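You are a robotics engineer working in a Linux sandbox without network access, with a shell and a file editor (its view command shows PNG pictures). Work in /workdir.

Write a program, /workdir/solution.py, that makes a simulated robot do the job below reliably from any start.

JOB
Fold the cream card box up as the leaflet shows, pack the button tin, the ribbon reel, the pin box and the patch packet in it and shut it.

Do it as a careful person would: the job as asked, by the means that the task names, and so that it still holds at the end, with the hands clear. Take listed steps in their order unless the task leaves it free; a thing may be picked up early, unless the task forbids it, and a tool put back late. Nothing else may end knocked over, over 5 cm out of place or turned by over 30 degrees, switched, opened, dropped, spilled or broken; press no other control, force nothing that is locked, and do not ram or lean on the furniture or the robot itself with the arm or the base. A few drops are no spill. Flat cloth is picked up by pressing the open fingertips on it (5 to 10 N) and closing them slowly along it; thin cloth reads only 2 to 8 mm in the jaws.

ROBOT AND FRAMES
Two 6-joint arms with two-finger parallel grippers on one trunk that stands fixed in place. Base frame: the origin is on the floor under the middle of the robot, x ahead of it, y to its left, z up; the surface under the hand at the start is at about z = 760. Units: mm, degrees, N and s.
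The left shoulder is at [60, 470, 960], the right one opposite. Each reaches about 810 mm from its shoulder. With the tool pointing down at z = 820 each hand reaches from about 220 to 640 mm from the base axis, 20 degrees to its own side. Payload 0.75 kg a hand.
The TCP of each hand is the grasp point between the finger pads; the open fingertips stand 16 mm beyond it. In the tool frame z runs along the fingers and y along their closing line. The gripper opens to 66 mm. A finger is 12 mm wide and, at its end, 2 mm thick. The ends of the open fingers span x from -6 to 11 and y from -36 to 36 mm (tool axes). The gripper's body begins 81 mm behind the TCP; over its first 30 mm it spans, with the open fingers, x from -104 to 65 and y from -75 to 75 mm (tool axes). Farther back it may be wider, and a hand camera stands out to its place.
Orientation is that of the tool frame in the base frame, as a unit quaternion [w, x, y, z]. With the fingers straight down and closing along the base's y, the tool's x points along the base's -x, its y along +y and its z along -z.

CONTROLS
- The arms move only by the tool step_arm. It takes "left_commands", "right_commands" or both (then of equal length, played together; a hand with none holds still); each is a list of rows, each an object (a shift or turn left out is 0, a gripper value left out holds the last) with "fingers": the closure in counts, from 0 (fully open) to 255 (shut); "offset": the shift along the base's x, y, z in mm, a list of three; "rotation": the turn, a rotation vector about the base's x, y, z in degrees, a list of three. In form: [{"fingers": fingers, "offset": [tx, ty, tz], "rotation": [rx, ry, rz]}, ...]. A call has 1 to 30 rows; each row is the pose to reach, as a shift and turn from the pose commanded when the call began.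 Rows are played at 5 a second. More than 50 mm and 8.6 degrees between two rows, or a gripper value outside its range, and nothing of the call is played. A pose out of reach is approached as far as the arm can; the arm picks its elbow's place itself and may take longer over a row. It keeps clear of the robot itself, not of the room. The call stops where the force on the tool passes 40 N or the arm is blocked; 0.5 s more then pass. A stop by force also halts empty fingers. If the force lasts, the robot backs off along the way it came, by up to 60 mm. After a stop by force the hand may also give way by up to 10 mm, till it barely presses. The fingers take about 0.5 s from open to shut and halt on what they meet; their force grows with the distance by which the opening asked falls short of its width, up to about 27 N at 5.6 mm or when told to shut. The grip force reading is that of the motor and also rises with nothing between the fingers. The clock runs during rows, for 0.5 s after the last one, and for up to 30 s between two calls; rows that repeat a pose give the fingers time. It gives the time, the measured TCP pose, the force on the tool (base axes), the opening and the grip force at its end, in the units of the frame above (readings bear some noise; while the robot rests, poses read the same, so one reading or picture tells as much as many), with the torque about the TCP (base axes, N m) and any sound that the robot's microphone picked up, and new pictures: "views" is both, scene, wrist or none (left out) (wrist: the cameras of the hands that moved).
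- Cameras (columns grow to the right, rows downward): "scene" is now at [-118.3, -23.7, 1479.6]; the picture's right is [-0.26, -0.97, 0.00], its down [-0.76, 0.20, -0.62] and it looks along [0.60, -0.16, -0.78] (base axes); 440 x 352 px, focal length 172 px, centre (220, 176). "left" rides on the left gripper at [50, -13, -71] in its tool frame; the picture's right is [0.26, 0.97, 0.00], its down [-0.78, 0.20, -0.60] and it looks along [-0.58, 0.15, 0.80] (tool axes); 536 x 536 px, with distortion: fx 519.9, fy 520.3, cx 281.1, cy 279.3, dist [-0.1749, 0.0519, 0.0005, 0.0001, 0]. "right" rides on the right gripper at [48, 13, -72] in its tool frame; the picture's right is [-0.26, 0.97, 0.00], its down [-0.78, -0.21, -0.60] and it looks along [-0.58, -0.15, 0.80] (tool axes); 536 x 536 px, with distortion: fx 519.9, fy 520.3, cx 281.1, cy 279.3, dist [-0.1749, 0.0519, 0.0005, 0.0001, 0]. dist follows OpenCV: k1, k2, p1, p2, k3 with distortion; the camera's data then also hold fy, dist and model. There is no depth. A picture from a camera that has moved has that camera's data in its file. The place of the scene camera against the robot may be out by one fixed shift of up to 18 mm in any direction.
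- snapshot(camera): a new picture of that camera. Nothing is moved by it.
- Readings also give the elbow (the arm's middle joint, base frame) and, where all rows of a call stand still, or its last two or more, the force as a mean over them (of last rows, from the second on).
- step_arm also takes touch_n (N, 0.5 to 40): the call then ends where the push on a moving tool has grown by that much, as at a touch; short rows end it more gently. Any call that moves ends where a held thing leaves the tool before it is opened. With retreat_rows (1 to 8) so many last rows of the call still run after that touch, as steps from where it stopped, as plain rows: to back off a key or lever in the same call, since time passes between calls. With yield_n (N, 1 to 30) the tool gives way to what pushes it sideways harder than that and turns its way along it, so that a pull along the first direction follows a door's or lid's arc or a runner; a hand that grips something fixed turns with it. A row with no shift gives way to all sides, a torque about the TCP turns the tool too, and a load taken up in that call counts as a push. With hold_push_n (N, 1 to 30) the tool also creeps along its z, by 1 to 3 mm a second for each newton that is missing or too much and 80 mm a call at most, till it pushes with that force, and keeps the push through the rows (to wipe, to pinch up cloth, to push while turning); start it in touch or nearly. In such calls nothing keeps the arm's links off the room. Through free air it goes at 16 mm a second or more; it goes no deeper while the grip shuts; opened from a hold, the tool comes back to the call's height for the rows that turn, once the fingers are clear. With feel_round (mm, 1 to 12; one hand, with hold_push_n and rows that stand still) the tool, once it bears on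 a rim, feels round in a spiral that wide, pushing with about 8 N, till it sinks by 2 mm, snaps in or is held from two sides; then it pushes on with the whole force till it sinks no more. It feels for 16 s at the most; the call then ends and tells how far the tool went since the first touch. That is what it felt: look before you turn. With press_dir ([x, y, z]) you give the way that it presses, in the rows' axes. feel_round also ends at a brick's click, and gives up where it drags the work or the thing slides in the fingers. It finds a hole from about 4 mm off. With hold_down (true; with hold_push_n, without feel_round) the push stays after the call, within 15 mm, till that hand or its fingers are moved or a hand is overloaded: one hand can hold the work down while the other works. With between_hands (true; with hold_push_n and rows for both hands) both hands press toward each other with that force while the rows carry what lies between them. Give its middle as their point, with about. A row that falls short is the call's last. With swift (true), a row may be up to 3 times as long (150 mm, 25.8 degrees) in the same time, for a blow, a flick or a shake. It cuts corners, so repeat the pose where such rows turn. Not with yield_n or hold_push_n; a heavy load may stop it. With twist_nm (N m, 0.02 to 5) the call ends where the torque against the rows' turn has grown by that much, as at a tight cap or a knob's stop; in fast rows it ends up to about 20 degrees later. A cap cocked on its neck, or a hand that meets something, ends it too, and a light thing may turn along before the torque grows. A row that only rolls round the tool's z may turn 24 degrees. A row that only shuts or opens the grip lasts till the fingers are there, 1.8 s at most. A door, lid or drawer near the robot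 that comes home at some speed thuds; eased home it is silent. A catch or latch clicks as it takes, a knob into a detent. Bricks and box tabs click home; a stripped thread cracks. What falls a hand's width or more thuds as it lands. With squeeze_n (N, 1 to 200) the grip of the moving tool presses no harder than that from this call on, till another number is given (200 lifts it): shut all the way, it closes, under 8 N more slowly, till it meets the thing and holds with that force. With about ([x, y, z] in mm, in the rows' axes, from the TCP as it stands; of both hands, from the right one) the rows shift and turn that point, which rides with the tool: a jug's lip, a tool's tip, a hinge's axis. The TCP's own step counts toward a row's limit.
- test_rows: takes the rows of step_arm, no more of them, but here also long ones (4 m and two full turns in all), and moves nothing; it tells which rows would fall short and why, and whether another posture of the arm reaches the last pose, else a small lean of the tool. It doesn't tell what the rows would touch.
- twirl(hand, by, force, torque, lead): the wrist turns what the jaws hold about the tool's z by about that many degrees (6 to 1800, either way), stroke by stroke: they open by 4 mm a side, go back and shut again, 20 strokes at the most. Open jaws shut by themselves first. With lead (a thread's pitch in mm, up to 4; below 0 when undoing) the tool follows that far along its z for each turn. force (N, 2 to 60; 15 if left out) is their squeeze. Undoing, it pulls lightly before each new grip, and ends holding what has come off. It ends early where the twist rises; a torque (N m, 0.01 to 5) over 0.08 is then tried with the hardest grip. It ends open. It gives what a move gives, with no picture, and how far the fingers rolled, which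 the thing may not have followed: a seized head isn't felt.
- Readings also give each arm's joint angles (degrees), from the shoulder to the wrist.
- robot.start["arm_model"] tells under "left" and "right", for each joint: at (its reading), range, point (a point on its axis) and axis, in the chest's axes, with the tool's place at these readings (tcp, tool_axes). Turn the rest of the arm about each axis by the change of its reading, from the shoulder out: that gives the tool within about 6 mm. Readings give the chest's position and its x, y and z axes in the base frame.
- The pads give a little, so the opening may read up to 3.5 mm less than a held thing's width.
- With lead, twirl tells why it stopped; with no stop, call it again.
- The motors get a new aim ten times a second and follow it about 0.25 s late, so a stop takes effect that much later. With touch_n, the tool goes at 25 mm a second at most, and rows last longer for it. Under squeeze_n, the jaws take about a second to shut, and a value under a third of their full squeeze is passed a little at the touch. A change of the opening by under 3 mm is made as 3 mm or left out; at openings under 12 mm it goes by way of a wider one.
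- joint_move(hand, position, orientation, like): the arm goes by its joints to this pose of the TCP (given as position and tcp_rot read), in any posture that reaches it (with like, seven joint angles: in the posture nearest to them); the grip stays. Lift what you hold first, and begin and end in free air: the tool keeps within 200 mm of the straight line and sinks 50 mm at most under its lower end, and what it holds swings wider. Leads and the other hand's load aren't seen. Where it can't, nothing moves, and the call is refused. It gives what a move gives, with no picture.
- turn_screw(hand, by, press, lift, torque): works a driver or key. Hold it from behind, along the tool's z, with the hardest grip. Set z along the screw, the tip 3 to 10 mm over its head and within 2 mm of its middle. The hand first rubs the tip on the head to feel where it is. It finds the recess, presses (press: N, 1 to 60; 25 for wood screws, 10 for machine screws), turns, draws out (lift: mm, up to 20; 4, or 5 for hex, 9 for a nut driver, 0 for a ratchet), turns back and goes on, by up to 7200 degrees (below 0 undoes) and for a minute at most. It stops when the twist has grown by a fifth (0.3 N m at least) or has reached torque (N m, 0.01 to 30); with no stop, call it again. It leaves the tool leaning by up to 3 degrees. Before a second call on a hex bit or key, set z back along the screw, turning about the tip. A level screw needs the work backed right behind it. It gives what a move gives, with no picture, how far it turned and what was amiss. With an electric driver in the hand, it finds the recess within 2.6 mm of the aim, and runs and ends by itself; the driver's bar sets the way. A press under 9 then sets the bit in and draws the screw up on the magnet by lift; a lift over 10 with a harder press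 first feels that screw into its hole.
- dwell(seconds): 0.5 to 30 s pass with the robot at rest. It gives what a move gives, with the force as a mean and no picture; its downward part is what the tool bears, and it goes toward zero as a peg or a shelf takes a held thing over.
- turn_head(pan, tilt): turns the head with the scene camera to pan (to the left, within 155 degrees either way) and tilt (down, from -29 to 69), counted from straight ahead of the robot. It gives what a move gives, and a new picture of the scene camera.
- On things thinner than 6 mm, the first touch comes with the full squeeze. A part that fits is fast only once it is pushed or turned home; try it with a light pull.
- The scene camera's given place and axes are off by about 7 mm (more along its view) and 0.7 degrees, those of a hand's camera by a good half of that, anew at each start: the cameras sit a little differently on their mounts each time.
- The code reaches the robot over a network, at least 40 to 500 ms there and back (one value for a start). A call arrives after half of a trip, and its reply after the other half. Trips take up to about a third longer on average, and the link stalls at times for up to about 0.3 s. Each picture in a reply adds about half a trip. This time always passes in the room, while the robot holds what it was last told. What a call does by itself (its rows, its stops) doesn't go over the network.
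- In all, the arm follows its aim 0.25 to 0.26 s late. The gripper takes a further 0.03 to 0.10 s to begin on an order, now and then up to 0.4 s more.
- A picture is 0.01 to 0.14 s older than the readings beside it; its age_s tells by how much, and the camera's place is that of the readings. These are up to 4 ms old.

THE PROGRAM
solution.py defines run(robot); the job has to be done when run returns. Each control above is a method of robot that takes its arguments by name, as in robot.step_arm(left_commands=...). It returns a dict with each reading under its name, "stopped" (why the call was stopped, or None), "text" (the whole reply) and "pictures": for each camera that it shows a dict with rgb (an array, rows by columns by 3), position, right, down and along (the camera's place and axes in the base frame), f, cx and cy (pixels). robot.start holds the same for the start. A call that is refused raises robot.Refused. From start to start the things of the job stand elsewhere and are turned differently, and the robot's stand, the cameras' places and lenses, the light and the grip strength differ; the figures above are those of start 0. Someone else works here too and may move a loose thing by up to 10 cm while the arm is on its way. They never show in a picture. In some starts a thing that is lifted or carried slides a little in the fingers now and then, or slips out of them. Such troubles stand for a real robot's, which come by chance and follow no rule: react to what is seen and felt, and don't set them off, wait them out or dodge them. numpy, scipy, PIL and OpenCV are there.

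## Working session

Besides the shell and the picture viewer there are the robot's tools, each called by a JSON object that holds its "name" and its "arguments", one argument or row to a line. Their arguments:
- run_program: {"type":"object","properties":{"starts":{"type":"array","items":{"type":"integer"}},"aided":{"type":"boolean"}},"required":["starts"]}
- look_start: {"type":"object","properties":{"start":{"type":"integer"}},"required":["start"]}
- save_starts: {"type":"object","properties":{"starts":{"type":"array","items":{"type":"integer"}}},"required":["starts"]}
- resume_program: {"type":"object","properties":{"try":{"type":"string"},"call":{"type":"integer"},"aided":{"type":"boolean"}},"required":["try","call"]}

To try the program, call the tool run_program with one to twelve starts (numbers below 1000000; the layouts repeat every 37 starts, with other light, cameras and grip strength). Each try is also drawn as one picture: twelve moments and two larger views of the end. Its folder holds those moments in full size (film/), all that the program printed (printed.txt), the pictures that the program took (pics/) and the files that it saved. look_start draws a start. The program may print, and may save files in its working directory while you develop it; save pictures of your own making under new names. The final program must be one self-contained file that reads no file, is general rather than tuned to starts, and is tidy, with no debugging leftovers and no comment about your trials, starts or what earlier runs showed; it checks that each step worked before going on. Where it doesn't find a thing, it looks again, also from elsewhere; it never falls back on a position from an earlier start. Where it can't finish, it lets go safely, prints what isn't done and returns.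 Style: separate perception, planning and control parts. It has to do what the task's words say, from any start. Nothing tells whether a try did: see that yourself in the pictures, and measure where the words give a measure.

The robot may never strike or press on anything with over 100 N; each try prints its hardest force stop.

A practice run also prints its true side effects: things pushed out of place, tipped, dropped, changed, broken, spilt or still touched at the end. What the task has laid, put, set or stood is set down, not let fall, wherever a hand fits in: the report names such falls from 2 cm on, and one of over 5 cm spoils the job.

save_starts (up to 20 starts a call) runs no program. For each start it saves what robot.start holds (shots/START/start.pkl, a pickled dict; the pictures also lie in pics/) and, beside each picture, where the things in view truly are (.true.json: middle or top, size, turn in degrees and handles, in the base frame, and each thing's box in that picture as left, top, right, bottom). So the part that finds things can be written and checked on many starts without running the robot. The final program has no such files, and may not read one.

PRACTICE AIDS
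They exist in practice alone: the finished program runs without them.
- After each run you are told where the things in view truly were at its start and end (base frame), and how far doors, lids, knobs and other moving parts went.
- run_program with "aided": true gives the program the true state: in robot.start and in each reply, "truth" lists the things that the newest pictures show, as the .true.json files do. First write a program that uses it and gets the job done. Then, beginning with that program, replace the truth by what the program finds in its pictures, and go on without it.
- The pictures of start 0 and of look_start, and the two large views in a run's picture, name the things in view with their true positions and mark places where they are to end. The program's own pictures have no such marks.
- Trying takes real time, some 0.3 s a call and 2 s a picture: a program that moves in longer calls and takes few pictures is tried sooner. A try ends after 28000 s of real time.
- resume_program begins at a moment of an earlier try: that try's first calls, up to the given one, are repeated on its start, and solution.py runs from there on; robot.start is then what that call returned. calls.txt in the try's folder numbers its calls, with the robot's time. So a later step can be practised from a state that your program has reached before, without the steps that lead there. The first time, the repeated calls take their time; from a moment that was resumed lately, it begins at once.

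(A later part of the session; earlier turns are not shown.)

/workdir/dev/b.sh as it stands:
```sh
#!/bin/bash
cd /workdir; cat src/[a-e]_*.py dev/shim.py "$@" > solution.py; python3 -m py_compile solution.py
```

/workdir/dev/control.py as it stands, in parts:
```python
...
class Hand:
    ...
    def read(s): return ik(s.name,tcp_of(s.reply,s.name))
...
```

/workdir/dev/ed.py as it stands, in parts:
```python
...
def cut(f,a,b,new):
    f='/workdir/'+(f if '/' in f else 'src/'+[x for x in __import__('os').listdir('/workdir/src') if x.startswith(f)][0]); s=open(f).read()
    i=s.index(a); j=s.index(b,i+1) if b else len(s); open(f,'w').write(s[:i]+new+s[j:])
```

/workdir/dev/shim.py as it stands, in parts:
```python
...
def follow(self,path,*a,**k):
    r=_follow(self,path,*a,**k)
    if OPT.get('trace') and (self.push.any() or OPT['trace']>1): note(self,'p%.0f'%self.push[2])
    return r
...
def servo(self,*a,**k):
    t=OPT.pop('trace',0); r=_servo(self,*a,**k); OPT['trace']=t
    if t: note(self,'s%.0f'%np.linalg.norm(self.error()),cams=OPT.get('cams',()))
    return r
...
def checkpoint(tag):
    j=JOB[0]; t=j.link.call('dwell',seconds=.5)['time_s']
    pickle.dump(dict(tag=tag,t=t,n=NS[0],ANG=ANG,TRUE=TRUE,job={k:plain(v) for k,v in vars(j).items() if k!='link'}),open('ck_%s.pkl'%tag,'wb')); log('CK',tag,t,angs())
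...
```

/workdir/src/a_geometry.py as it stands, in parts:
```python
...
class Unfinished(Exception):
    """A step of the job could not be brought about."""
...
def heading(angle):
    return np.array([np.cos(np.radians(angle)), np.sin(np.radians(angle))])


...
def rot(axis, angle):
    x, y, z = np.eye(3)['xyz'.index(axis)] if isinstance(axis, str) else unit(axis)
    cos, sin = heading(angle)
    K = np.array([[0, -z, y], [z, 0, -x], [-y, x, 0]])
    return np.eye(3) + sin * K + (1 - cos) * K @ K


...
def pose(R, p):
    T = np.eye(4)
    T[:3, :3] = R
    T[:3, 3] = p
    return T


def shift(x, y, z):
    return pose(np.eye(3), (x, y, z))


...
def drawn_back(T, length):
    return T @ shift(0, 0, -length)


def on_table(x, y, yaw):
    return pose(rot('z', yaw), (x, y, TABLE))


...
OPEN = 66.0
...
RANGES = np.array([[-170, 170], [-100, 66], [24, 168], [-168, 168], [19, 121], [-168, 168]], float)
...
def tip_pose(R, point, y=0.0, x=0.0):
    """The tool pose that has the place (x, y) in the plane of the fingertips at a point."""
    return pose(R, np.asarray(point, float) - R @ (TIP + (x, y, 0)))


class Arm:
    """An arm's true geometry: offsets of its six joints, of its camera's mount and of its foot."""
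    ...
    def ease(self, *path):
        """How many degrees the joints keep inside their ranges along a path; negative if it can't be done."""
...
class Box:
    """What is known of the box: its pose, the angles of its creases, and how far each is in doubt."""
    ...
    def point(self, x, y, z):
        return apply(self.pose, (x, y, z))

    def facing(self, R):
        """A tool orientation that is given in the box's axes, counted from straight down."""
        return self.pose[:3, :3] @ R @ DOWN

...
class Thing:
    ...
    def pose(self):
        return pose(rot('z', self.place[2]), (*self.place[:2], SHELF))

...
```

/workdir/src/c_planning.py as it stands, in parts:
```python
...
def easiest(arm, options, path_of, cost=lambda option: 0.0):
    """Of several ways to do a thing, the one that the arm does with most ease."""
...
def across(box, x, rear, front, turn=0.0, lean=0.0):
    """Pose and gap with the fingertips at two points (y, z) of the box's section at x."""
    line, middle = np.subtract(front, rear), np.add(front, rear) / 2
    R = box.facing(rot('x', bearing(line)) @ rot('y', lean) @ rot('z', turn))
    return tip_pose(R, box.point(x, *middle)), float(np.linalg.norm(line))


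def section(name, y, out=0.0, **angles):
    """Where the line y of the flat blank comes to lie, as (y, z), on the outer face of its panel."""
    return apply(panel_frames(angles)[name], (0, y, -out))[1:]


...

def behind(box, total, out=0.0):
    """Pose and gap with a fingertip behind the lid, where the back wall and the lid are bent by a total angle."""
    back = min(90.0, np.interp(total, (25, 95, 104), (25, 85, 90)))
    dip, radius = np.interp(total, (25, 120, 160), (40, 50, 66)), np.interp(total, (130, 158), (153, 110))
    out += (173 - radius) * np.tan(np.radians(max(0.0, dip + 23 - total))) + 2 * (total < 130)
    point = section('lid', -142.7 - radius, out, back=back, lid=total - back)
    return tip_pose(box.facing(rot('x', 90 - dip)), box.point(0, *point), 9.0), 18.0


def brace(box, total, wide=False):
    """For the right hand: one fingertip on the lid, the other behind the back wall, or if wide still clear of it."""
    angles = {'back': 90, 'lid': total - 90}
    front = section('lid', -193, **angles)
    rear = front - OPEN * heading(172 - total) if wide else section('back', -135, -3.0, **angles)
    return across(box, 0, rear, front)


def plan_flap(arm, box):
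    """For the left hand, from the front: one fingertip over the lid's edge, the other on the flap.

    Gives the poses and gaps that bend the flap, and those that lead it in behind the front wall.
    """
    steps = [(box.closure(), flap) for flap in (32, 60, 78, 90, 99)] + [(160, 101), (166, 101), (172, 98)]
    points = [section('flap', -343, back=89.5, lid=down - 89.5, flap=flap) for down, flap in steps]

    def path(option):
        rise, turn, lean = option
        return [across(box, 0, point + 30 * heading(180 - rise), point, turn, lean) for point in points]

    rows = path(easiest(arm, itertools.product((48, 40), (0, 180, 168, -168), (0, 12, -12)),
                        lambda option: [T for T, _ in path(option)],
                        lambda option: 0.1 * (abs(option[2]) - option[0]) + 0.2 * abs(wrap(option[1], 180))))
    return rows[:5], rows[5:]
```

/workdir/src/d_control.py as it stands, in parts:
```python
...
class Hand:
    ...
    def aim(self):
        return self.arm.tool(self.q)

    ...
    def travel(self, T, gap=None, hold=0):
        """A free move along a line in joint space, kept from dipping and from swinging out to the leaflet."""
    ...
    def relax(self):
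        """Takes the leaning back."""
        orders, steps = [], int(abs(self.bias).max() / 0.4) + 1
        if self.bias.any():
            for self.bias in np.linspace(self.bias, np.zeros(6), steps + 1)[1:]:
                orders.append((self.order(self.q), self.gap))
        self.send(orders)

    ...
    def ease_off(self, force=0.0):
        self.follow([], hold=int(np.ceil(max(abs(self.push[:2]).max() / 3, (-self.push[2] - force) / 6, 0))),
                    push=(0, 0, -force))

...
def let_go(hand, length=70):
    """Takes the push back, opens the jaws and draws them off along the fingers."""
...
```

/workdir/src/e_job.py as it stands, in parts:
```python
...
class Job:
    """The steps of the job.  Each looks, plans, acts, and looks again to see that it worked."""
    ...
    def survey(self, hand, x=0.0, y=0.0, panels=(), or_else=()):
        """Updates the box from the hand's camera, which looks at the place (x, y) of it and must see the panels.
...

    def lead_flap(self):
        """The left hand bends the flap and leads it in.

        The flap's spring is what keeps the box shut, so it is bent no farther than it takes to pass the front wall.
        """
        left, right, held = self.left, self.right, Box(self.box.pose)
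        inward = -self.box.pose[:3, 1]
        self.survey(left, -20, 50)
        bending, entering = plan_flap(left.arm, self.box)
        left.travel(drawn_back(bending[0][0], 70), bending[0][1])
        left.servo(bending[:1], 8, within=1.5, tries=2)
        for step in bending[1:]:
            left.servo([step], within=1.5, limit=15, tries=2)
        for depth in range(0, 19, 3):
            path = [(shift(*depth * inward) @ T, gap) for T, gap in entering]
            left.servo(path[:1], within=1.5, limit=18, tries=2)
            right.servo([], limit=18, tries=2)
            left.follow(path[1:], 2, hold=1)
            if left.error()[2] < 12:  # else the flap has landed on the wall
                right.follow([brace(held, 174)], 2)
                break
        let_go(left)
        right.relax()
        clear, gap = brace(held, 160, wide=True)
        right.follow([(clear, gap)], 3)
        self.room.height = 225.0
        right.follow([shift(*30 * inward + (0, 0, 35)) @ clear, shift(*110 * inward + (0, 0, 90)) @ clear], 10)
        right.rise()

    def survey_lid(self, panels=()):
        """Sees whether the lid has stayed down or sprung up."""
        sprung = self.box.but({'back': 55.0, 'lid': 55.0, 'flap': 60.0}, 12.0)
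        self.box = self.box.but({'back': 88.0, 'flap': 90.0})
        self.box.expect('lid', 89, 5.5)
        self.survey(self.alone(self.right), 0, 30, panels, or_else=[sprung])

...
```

View /tmp/m.jpg

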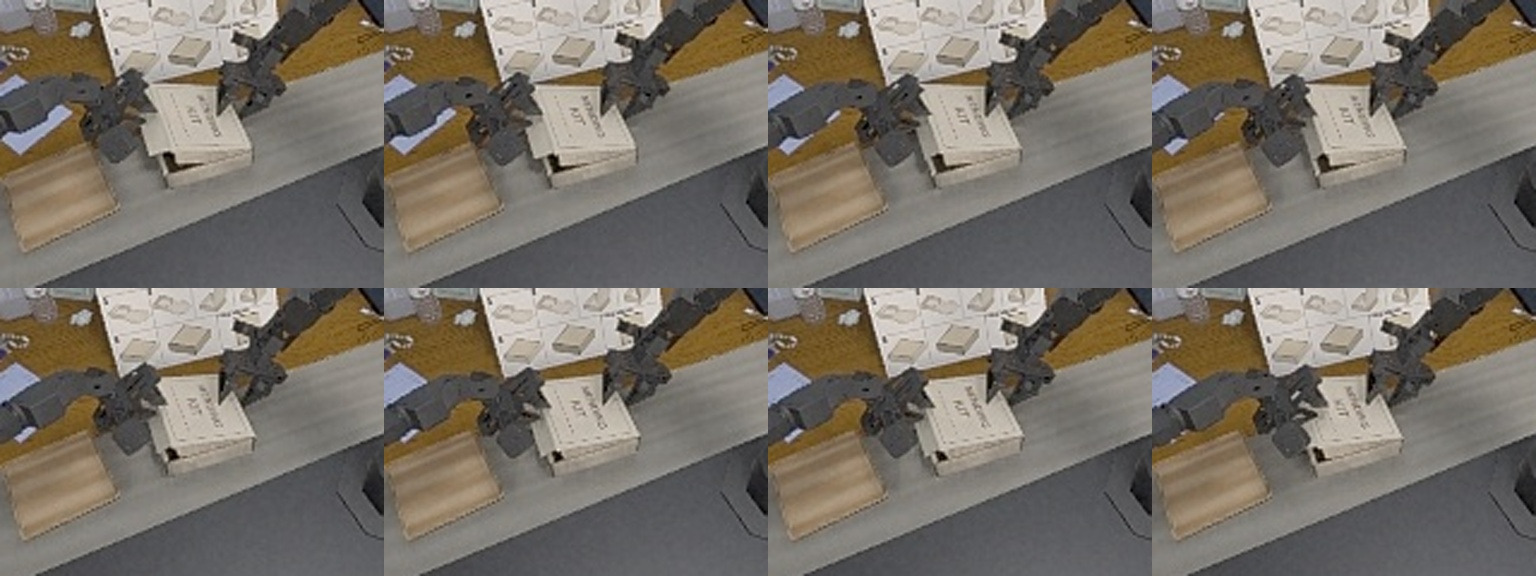

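```bash
cd /workdir; cat src/[a-e]_*.py > dev/S.py; cd dev; cat > t.py <<'E'
from S import *
arm=Arm('left')
for bx,by in ((388,-210),(410,-215),(410,-245),(425,-225)):
  box=Box(on_table(bx,by,-4))
  for x in (0,-30):
    out=[]
    for tilt in (20,24,28,32,36,40):
        best=max(arm.ease(*[tip_pose(box.facing(rot('x',-tilt)@rot('y',lean)@rot('z',turn)),box.point(x,y,z)) for y,z in ((115,85),(76,60))]) for turn in (0,180) for lean in (0,12,-12))
        out.append('%d:%.0f'%(tilt,best))
    print(bx,by,x,out)
print(RANGES)
E
python3 t.py; sed -n 95,150p ../src/a_geometry.py
```

```text
388 -210 0 ['20:-999', '24:3', '28:8', '32:10', '36:12', '40:10']
388 -210 -30 ['20:6', '24:10', '28:12', '32:15', '36:11', '40:13']
410 -215 0 ['20:-999', '24:-999', '28:1', '32:5', '36:8', '40:10']
410 -215 -30 ['20:-7', '24:4', '28:8', '32:11', '36:13', '40:9']
410 -245 0 ['20:-999', '24:-999', '28:-999', '32:-999', '36:-4', '40:1']
410 -245 -30 ['20:-999', '24:-999', '28:-999', '32:1', '36:5', '40:7']
425 -225 0 ['20:-999', '24:-999', '28:-999', '32:-5', '36:1', '40:5']
425 -225 -30 ['20:-999', '24:-999', '28:1', '32:5', '36:8', '40:10']
[[-170.  170.]
 [-100.   66.]
 [  24.  168.]
 [-168.  168.]
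 [  19.  121.]
 [-168.  168.]]
    return np.linalg.norm(B[:3, 3] - A[:3, 3]), np.linalg.norm(rotvec(B[:3, :3] @ A[:3, :3].T))


def blend(A, B, t):
    R = from_rotvec(t * rotvec(B[:3, :3] @ A[:3, :3].T)) @ A[:3, :3]
    return pose(R, A[:3, 3] + t * (B[:3, 3] - A[:3, 3]))


def above(T, height):
    return shift(0, 0, height) @ T


def drawn_back(T, length):
    return T @ shift(0, 0, -length)


def on_table(x, y, yaw):
    return pose(rot('z', yaw), (x, y, TABLE))


def place_of(T):
    return np.array([T[0, 3], T[1, 3], bearing(T[:2, 0])])


def inside(polygon, x, y):
    within = np.zeros(np.shape(x), bool)
    for (x0, y0), (x1, y1) in zip(polygon, polygon[1:] + polygon[:1]):
        if y0 != y1:
            within ^= ((y0 > y) != (y1 > y)) & (x < x0 + (y - y0) * (x1 - x0) / (y1 - y0))
    return within


# ======================================================================================
# Model of the arms
# ======================================================================================

DOWN = np.diag([-1.0, 1.0, -1.0])
TIP = np.array([2.9, 0.0, 16.7])  # midway between the fingertips, in the tool frame
OPEN = 66.0
SHOULDER = {'left': np.array([60.0, 470.0, 960.0]), 'right': np.array([60.0, -470.0, 960.0])}
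AXES = 'zyyzyz'
LINKS = ((0, 0, 0), (59.5, 0, 300), (0, 0, 200), (0, 0, 100), (0, 0, 104.8), (0, 0, 95.1))
MASSES = ((1, (20, 0, 200), 0.8), (2, (0, 0, 100), 0.33), (3, (0, 0, 60), 0.4),
          (4, (0, 0, 45), 0.12), (5, (-15, 0, 15), 0.75))
# Joint ranges, narrowed so as to keep off the stretched elbow and the straight wrist.
RANGES = np.array([[-170, 170], [-100, 66], [24, 168], [-168, 168], [19, 121], [-168, 168]], float)
SAG = np.array([0.14, 0.14, 0.13, 0.3, 0.28, 0.3])  # degrees per N m of weight
COMPLIANCE = np.array([0.2, 0.18, 0.2, 0.4, 0.4, 0.5])  # degrees per N m of push
MOUNT = {
    'right': pose(ortho(np.array([[-0.2565, 0.9665, 0], [-0.776, -0.206, -0.596], [-0.576, -0.153, 0.803]]).T),
                  (48.6, 13.3, -73.4)),
    'left': pose(ortho(np.array([[0.2565, 0.9665, 0], [-0.776, 0.206, -0.596], [-0.576, 0.153, 0.803]]).T),
                 (48.8, -13.2, -72.4))}


def joint_frames(side, q):
```

```bash
cd /workdir/dev; cat ed.py; cat > p1.py <<'E'
from ed import *
s=open('/workdir/src/c_planning.py').read()
s=s[:s.index('def brace(box')]+'''def brace(box, total, wide=False):
    """For the right hand: one fingertip on the lid, the other behind the back wall, or if wide still clear of it."""
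    angles = {'back': 90, 'lid': total - 90}
    front = section('lid', -197, **angles)
    rear = front - OPEN * heading(172 - total) if wide else section('back', -136, -3.0, **angles)
    return across(box, SHUTTING_X, rear, front)


def plan_flap(arm, box, depth):
    """For the left hand, from the front: the back of its shut fingers is a shoehorn for the flap's edge.

    The poses bend the flap, and end with the fingertips that much behind the front wall, just over its height.
    """
    edges = [section('flap', -358.6, back=89.5, lid=box.closure() - 89.5, flap=flap)
             for flap in np.linspace(box.angles['flap'] - 12, 90, 6)]
    points = [(y - 2, max(z - 17, 63)) for y, z in edges] + [(83 - depth, 60)]
    points.insert(0, np.add(points[0], (16, 0)))

    def path(option):
        tilt, lean, turn = option
        R = box.facing(rot('x', -tilt) @ rot('y', lean) @ rot('z', turn))
        return [tip_pose(R, box.point(SHUTTING_X, *point)) for point in points]

    return path(easiest(arm, itertools.product((28, 32, 36, 40), (0, 12, -12), (0, 180)), path,
                        lambda option: 0.9 * option[0] + 0.1 * abs(option[1])))
'''
s=s.replace('''def behind(box, total, out=0.0):''','''SHUTTING_X = -30.0  # the section of the box in which both hands work on the lid


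def behind(box, total, out=0.0):''').replace("box.point(0, *point), 9.0), 18.0","box.point(SHUTTING_X, *point), 9.0), 18.0")
open('/workdir/src/c_planning.py','w').write(s)
cut('e',"    def lead_flap(self):","        right.relax()\n        clear, gap",'''    def lead_flap(self, depth):
        """The left hand bends the flap, and the right one lowers the lid till the flap has gone in.

        The flap's spring is what keeps the box shut, so it is bent no farther than it takes to pass the front wall.
        """
        left, right, held = self.left, self.right, Box(self.box.pose)
        inward = -self.box.pose[:3, 1]
        self.survey(left, -20, 50)
        path = plan_flap(left.arm, self.box, depth)
        left.travel(drawn_back(path[0], 60), 0.0)
        left.servo(path[:1], 8, within=1.5, tries=2)
        left.servo(path[1:-1], 3, within=1.5, limit=14, tries=2, push=4 * inward)
        right.servo([], limit=15)
        left.servo(path[-1:], 2, within=1.0, limit=16, push=4 * inward)
        for closure in (162, 166, 171):
            right.servo([brace(held, closure)], 2, within=1.0, limit=17, tries=4)
            if closure < 170:
                left.servo([], within=1.0, limit=14, tries=1, push=4 * inward)
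        left.ease_off()
        left.relax()
        left.follow([shift(*-25 * inward + (0, 0, 12)) @ left.aim()], 4)
        let_go(left)
''')
E
python3 p1.py; sed -n '/def lead_flap/,/def survey_lid/p' ../src/e_job.py | tail -12; cat > x1.py <<'E'
def setup(job):
    f=Job.lead_flap
    def sw(self,*a):
        if OPT['from']!='swing': checkpoint('swing')
        f(self,6); self.survey_lid(); raise Unfinished('x')
    Job.lead_flap=sw
def extra(job): pass
E
cd ..; dev/b.sh dev/x1.py
```

```text
def sub(f,a,b,n=1):
    f='/workdir/'+(f if '/' in f else 'src/'+[x for x in __import__('os').listdir('/workdir/src') if x.startswith(f)][0]); s=open(f).read()
    assert s.count(a)>=1,('missing',a[:60]); assert n==0 or s.count(a)==n,('count',s.count(a),a[:60]); open(f,'w').write(s.replace(a,b))
def cut(f,a,b,new):
    f='/workdir/'+(f if '/' in f else 'src/'+[x for x in __import__('os').listdir('/workdir/src') if x.startswith(f)][0]); s=open(f).read()
    i=s.index(a); j=s.index(b,i+1) if b else len(s); open(f,'w').write(s[:i]+new+s[j:])
        left.ease_off()
        left.relax()
        left.follow([shift(*-25 * inward + (0, 0, 12)) @ left.aim()], 4)
        let_go(left)
        right.relax()
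        clear, gap = brace(held, 160, wide=True)
        right.follow([(clear, gap)], 3)
        self.room.height = 225.0
        right.follow([shift(*30 * inward + (0, 0, 35)) @ clear, shift(*110 * inward + (0, 0, 90)) @ clear], 10)
        right.rise()

    def survey_lid(self, panels=()):
```

{"name": "resume_program", "arguments": {
  "try": "091_start17",
  "call": 1103,
  "aided": true
}}

```text
start 17: the program ran to its end; ended at 2233 s after 74 calls; force stops 0; side effects: none; picture: runs/093_start17/film.png
truly, at the start (base frame, mm): cream card box middle [392.0, -303.0, 761.0], turned 174.0 degrees; button tin middle [342.0, 37.0, 774.0], turned 95.0 degrees; cream card box inside top [392.0, -305.0, 763.0], turned 174.0 degrees; ribbon reel middle [420.0, 130.0, 774.0], turned 95.0 degrees; pin box middle [334.0, 123.0, 773.0], turned 95.0 degrees; patch packet middle [427.0, 44.0, 774.0], turned 95.0 degrees; wooden tray middle [381.0, 83.0, 766.0], turned 95.0 degrees; cream card box inner wall middle [410.0, -130.0, 761.0], turned to 0.0 degrees (shut 90.0, open 0.0); cream card box wall top middle [407.0, -158.0, 761.0], turned to 0.0 degrees (shut 90.0, open 0.0); cream card box right front ear middle [283.0, -174.0, 761.0], turned to -0.0 degrees (shut 90.0, open 0.0); cream card box front wall middle [404.0, -187.0, 761.0], turned to -0.0 degrees (shut 90.0, open 0.0); cream card box right side middle [271.0, -291.0, 761.0], turned to 0.0 degrees (shut 90.0, open 0.0); handwritten list middle [644.0, 127.0, 760.0], its own corners [[517.0, 141.0, 760.0], [588.0, 12.0, 760.0], [772.0, 112.0, 760.0], [701.0, 242.0, 760.0]], 100% lying open; blue shorts middle [319.0, 391.0, 791.0], its own corners (two of the hem, then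 the upper outer ends) [[270.0, 407.0, 761.0], [312.0, 291.0, 761.0], [353.0, 340.0, 761.0], [350.0, 385.0, 761.0]], the middle of its top edge [412.0, 421.0, 765.0], 26% lying open; cream card box left front ear middle [525.0, -198.0, 761.0], turned to -0.0 degrees (shut 90.0, open 0.0); cream card box right back ear middle [260.0, -408.0, 761.0], turned to 0.0 degrees (shut 90.0, open 0.0)
truly, at the end (base frame, mm): cream card box middle [390.0, -210.0, 761.0], turned 175.0 degrees; button tin middle [350.0, -249.0, 773.0], turned 152.0 degrees; cream card box inside top [389.0, -212.0, 763.0], turned 175.0 degrees; ribbon reel middle [422.0, -194.0, 773.0], turned -140.0 degrees; pin box middle [354.0, -178.0, 772.0], turned -5.0 degrees; cream card box right back ear middle [314.0, -292.0, 787.0], turned to 89.5 degrees (shut 90.0, open 0.0); cream card box right lid wing middle [300.0, -204.0, 805.0], turned to 97.9 degrees (shut 90.0, open 0.0); cream card box lid middle [389.0, -218.0, 824.0], turned to 85.4 degrees (shut 90.0, open 0.0); cream card box back wall middle [381.0, -302.0, 787.0], turned to 86.9 degrees (shut 90.0, open 0.0); cream card box right side middle [294.0, -201.0, 787.0], turned to 90.7 degrees (shut 90.0, open 0.0); blue shorts middle [319.0, 391.0, 791.0], its own corners (two of the hem, then the upper outer ends) [[270.0, 407.0, 761.0], [312.0, 291.0, 761.0], [353.0, 340.0, 761.0], [350.0, 385.0, 761.0]], the middle of its top edge [412.0, 421.0, 765.0], 26% lying open; cream card box lid flap middle [397.0, -131.0, 814.0], turned to 91.3 degrees (shut 90.0, open 0.0); cream card box wall top middle [398.0, -122.0, 813.0], turned to 87.9 degrees (shut 90.0, open 0.0); cream card box left lid wing middle [478.0, -220.0, 805.0], turned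 to 99.9 degrees (shut 90.0, open 0.0); cream card box inner wall middle [397.0, -126.0, 788.0], turned to 91.3 degrees (shut 90.0, open 0.0); red t-shirt middle [536.0, 400.0, 792.0], its own corners (two of the hem, then the upper outer ends) [[457.0, 396.0, 761.0], [529.0, 404.0, 761.0], [585.0, 302.0, 761.0], [481.0, 477.0, 761.0]], the middle of its top edge [620.0, 378.0, 765.0], 20% lying open
truly, parts that move: cream card box inner wall turns from 90 (shut) to 0 (open) degrees: 0 at the start, 0 to 91.3 on the way, 91.3 at the end; cream card box wall top turns from 90 (shut) to 0 (open) degrees: 0 at the start, 0 to 88 on the way, 87.9 at the end; cream card box right front ear turns from 90 (shut) to 0 (open) degrees: -0 at the start, -0 to 89.6 on the way, 89.6 at the end; cream card box front wall turns from 90 (shut) to 0 (open) degrees: -0 at the start, -0 to 89.4 on the way, 89.4 at the end; cream card box right side turns from 90 (shut) to 0 (open) degrees: 0 at the start, 0 to 90.7 on the way, 90.7 at the end; cream card box left front ear turns from 90 (shut) to 0 (open) degrees: -0 at the start, -0 to 89.6 on the way, 89.6 at the end; cream card box right back ear turns from 90 (shut) to 0 (open) degrees: 0 at the start, 0 to 93.3 on the way, 89.5 at the end; cream card box right lid wing turns from 90 (shut) to 0 (open) degrees: 98.3 at the start, 97.9 to 98.3 on the way, 97.9 at the end
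FAIL x
```

```bash
cd /workdir; d=$(ls -d runs/* | tail -1); echo $d; sed -n '/shut.brace_lid r/,$p' $d/trace.txt | sed -E 's/ [a-z_\/]+ / /' | cut -c1-200 | tail -60; tail -5 $d/log.txt
```

```text
runs/093_start17
22 t2144 r[-29 -104 59][-28 -40 75] e[2 2 0] F[3 2 0] g66/0 B[-0 -7 -2] 
23 t2148 r[-27 -91 46][-27 -42 75] e[3 -1 -0] F[1 -1 3] g57/0 B[-1 -6 -2] lid=67
24 t2149 r[-31 -92 44][-30 -43 73] e[-0 -1 -2] F[2 1 2] g57/1 B[-1 -6 -2] lid=68
25 t2150 r[-32 -92 43][-31 -42 72] e[-2 -1 -3] F[2 -0 0] g57/0 B[-1 -5 -2] lid=69
26 t2151 r[-32 -91 43][-32 -42 72] e[-2 -1 -3] F[2 -1 -1] g57/0 B[-1 -5 -2] 
28 t2159 l[-161 229 172][-100 253 171] e[0 -4 -0] F[3 -4 0] g66/0 B[-1 -5 -2] 
29 t2160 l[-162 233 172][-100 255 172] e[-0 -1 -0] F[2 -3 -0] g66/0 B[-1 -5 -2] 
31 t2168 l[-43 152 137][-43 152 137] e[-1 -1 -3] F[-3 3 0] g0/22 B[2 -7 -1] lid=68
32 t2170 l[-30 127 86][-30 127 86] e[0 1 -2] F[-3 4 -0] g0/21 B[2 -7 -1] 
33 t2171 l[-29 125 88][-29 125 88] e[1 -1 0] F[-2 4 0] g0/21 B[2 -7 -1] 
34 t2176 l[-29 83 66][-29 83 66] e[1 -1 3] F[-4 8 1] g0/22 B[3 -7 -1] back=89 lid=70 flap=94
35 t2177 l[-29 83 66][-29 83 66] e[1 -2 3] F[-2 5 2] g0/21 B[3 -7 -1] 
36 t2178 l[-29 85 64][-29 85 64] e[1 1 1] F[-4 6 2] g0/21 B[3 -7 -1] lid=70 flap=91
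37 t2179 l[-29 85 64][-29 85 64] e[1 1 1] F[-2 6 1] g0/22 r[-29 -94 44][-30 -45 73] e[-3 -1 -2] F[0 -2 -1] g57/0 B[3 -7 -1] 
38 t2180 l[-30 85 65][-30 85 65] e[0 1 2] F[-1 3 1] g0/22 r[-29 -94 44][-29 -44 73] e[-2 -1 -1] F[-1 -3 -2] g57/1 B[3 -7 -1] 
39 t2181 l[-30 85 65][-30 85 65] e[0 0 2] F[-3 7 2] g0/21 r[-26 -93 47][-26 -44 76] e[1 0 2] F[-1 -2 -1] g57/2 B[4 -6 0] flap=93
40 t2182 l[-28 79 58][-28 79 58] e[2 2 -2] F[-3 8 2] g0/21 B[5 -6 0] lid=72 flap=102
41 t2183 l[-28 79 59][-28 79 59] e[2 2 -1] F[0 3 1] g0/21 B[5 -6 0] 
42 t2184 l[-28 78 57][-28 78 57] e[2 1 -3] F[3 -2 -0] g0/21 B[5 -6 0] flap=104
43 t2185 l[-31 78 56][-31 78 56] e[-1 1 -4] F[-1 4 0] g0/22 B[3 -5 1] 
44 t2187 l[-32 77 57][-32 77 57] e[-2 -0 -3] F[1 2 -0] g0/22 r[-21 -93 48][-22 -42 74] e[5 1 2] F[0 -2 -3] g57/1 B[5 -4 2] 
45 t2188 l[-32 75 57][-32 75 57] e[-2 -2 -3] F[4 -3 -1] g0/21 r[-20 -92 49][-21 -41 75] e[6 1 4] F[3 -2 -3] g57/2 B[5 -4 3] flap=107
46 t2188 l[-33 76 57][-33 76 57] e[-3 -1 -3] F[5 -3 -1] g0/21 r[-23 -93 48][-23 -41 74] e[4 1 3] F[2 -1 -3] g57/1 B[4 -3 2] 
47 t2189 l[-33 75 57][-33 75 57] e[-3 -2 -3] F[1 -1 -0] g0/22 r[-25 -93 47][-26 -42 73] e[1 1 2] F[3 -1 -2] g57/1 B[3 -4 2] 
48 t2190 l[-33 75 57][-33 75 57] e[-3 -2 -3] F[3 -1 -1] g0/22 r[-27 -93 46][-28 -42 72] e[-1 0 1] F[4 -1 2] g57/1 B[2 -4 1] 
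49 t2191 l[-33 75 57][-33 75 57] e[-3 -2 -3] F[1 -0 -3] g0/21 B[2 -4 1] 
50 t2193 l[-34 76 57][-34 76 57] e[-4 -1 -3] F[1 1 -3] g0/21 r[-29 -93 50][-29 -43 71] e[-2 -1 4] F[-2 -3 9] g54/1 B[2 -4 1] flap=105
51 t2194 l[-34 77 57][-34 77 57] e[-4 0 -3] F[-2 5 -4] g0/21 r[-28 -91 49][-29 -41 71] e[-1 1 3] F[-3 -4 11] g55/1 B[2 -4 1] back=91 flap=107
52 t2195 l[-33 77 57][-33 77 57] e[-3 0 -3] F[2 -0 -2] g0/22 r[-28 -93 45][-29 -42 66] e[-1 0 -1] F[-2 -5 12] g55/1 B[2 -4 1] back=89 lid=78
53 t2196 l[-32 78 57][-32 78 57] e[-2 1 -3] F[2 -1 -1] g0/21 r[-27 -92 45][-28 -42 66] e[-1 0 -1] F[-4 -6 11] g55/1 B[2 -4 1] 
54 t2196 l[-32 78 57][-32 78 57] e[-2 1 -3] F[4 -3 -0] g0/21 r[-27 -92 45][-28 -42 66] e[-0 1 -1] F[-4 -5 8] g55/1 B[3 -4 1] 
55 t2197 l[-31 78 58][-31 78 58] e[-1 1 -2] F[3 -2 -1] g0/22 B[3 -4 1] 
56 t2199 l[-27 80 59][-27 80 59] e[3 3 -1] F[1 2 -1] g0/21 r[-26 -94 45][-26 -42 62] e[1 -1 -1] F[-2 -4 12] g54/0 B[5 -4 1] be-=90 back=87 be+=90 lid=85 flap=104
57 t2200 l[-26 81 59][-26 81 59] e[4 4 -1] F[3 3 -1] g0/22 r[-26 -94 44][-26 -42 61] e[1 -1 -2] F[0 -4 12] g54/0 B[5 -4 1] lid=86
58 t2201 l[-26 81 59][-26 81 59] e[4 4 -1] F[0 2 -0] g0/21 r[-26 -94 45][-26 -42 61] e[1 -1 -2] F[1 -5 10] g54/0 B[5 -4 1] 
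59 t2202 l[-26 81 59][-26 81 59] e[4 4 -1] F[1 4 0] g0/21 r[-26 -94 44][-26 -42 61] e[1 -1 -2] F[4 -4 6] g54/0 B[5 -4 1] 
60 t2203 l[-26 81 61][-26 81 61] e[4 4 1] F[-2 7 -2] g0/21 r[-26 -93 45][-27 -41 61] e[1 -0 -1] F[3 -5 4] g55/2 B[5 -4 1] 
61 t2204 l[-25 80 61][-25 80 61] e[5 3 1] F[2 2 -2] g0/22 B[5 -4 1] 
62 t2205 l[-24 81 62][-24 81 62] e[6 4 2] F[-3 8 -2] g0/21 B[5 -5 0] flap=101
63 t2207 l[-29 101 71][-29 101 71] e[1 -1 -1] F[4 -6 -1] g0/21 B[3 1 0] flap=91
64 t2209 l[-29 102 71][-29 102 71] e[1 -0 -1] F[4 -6 -1] g0/21 B[3 1 0] 
65 t2211 l[-43 133 133][-43 133 133] e[2 -1 0] F[3 -6 -1] g0/22 B[3 1 0] 
66 t2212 r[-29 -93 45][-30 -41 61] e[-2 -0 -1] F[-3 -2 0] g54/0 B[3 1 0] 
67 t2214 r[-27 -109 59][-27 -45 72] e[-0 -1 -0] F[-1 -1 -1] g66/0 B[3 1 0] 
68 t2218 r[-26 -220 149][-27 -156 163] e[-1 -2 -0] F[0 1 -2] g66/0 B[3 1 0] 
69 t2219 r[-26 -220 155][-27 -156 169] e[-1 -2 -1] F[0 -0 -1] g66/0 B[3 1 0] 
70 t2221 r[-25 -221 217][-26 -156 231] e[0 -2 -1] F[-1 0 -2] g66/0 B[3 1 0] 
71 t2228 l[-105 497 260][-72 554 260] e[9 -10 -4] F[3 -2 1] g66/0 B[3 1 0] 
72 t2228 l[-110 506 263][-82 565 263] e[2 0 -0] F[3 0 1] g66/0 B[3 1 0] 
73 t2233 r[-81 -125 228][-141 -98 228] e[2 -2 1] F[2 1 1] g66/0 B[3 1 0] 
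 t2160 l v98 [387 -211 -5] [-1 7 1] 0.76/306 
 t2233 r v99 [389 -203 -4] [-1 7 1] 0.85/170 flap=91(-31 0.0)
  closure 172 back=87 lid=85 flap=91
FAIL Unfinished('x') [('shut', 2127), ('sw', 2303)]
END 2232.7 be-=90 w-=98 s-=91 back=87 be+=90 lid=85 top=88 w+=100 s+=91 inner=91 fe-=90 front=89 fe+=90 flap=91
```

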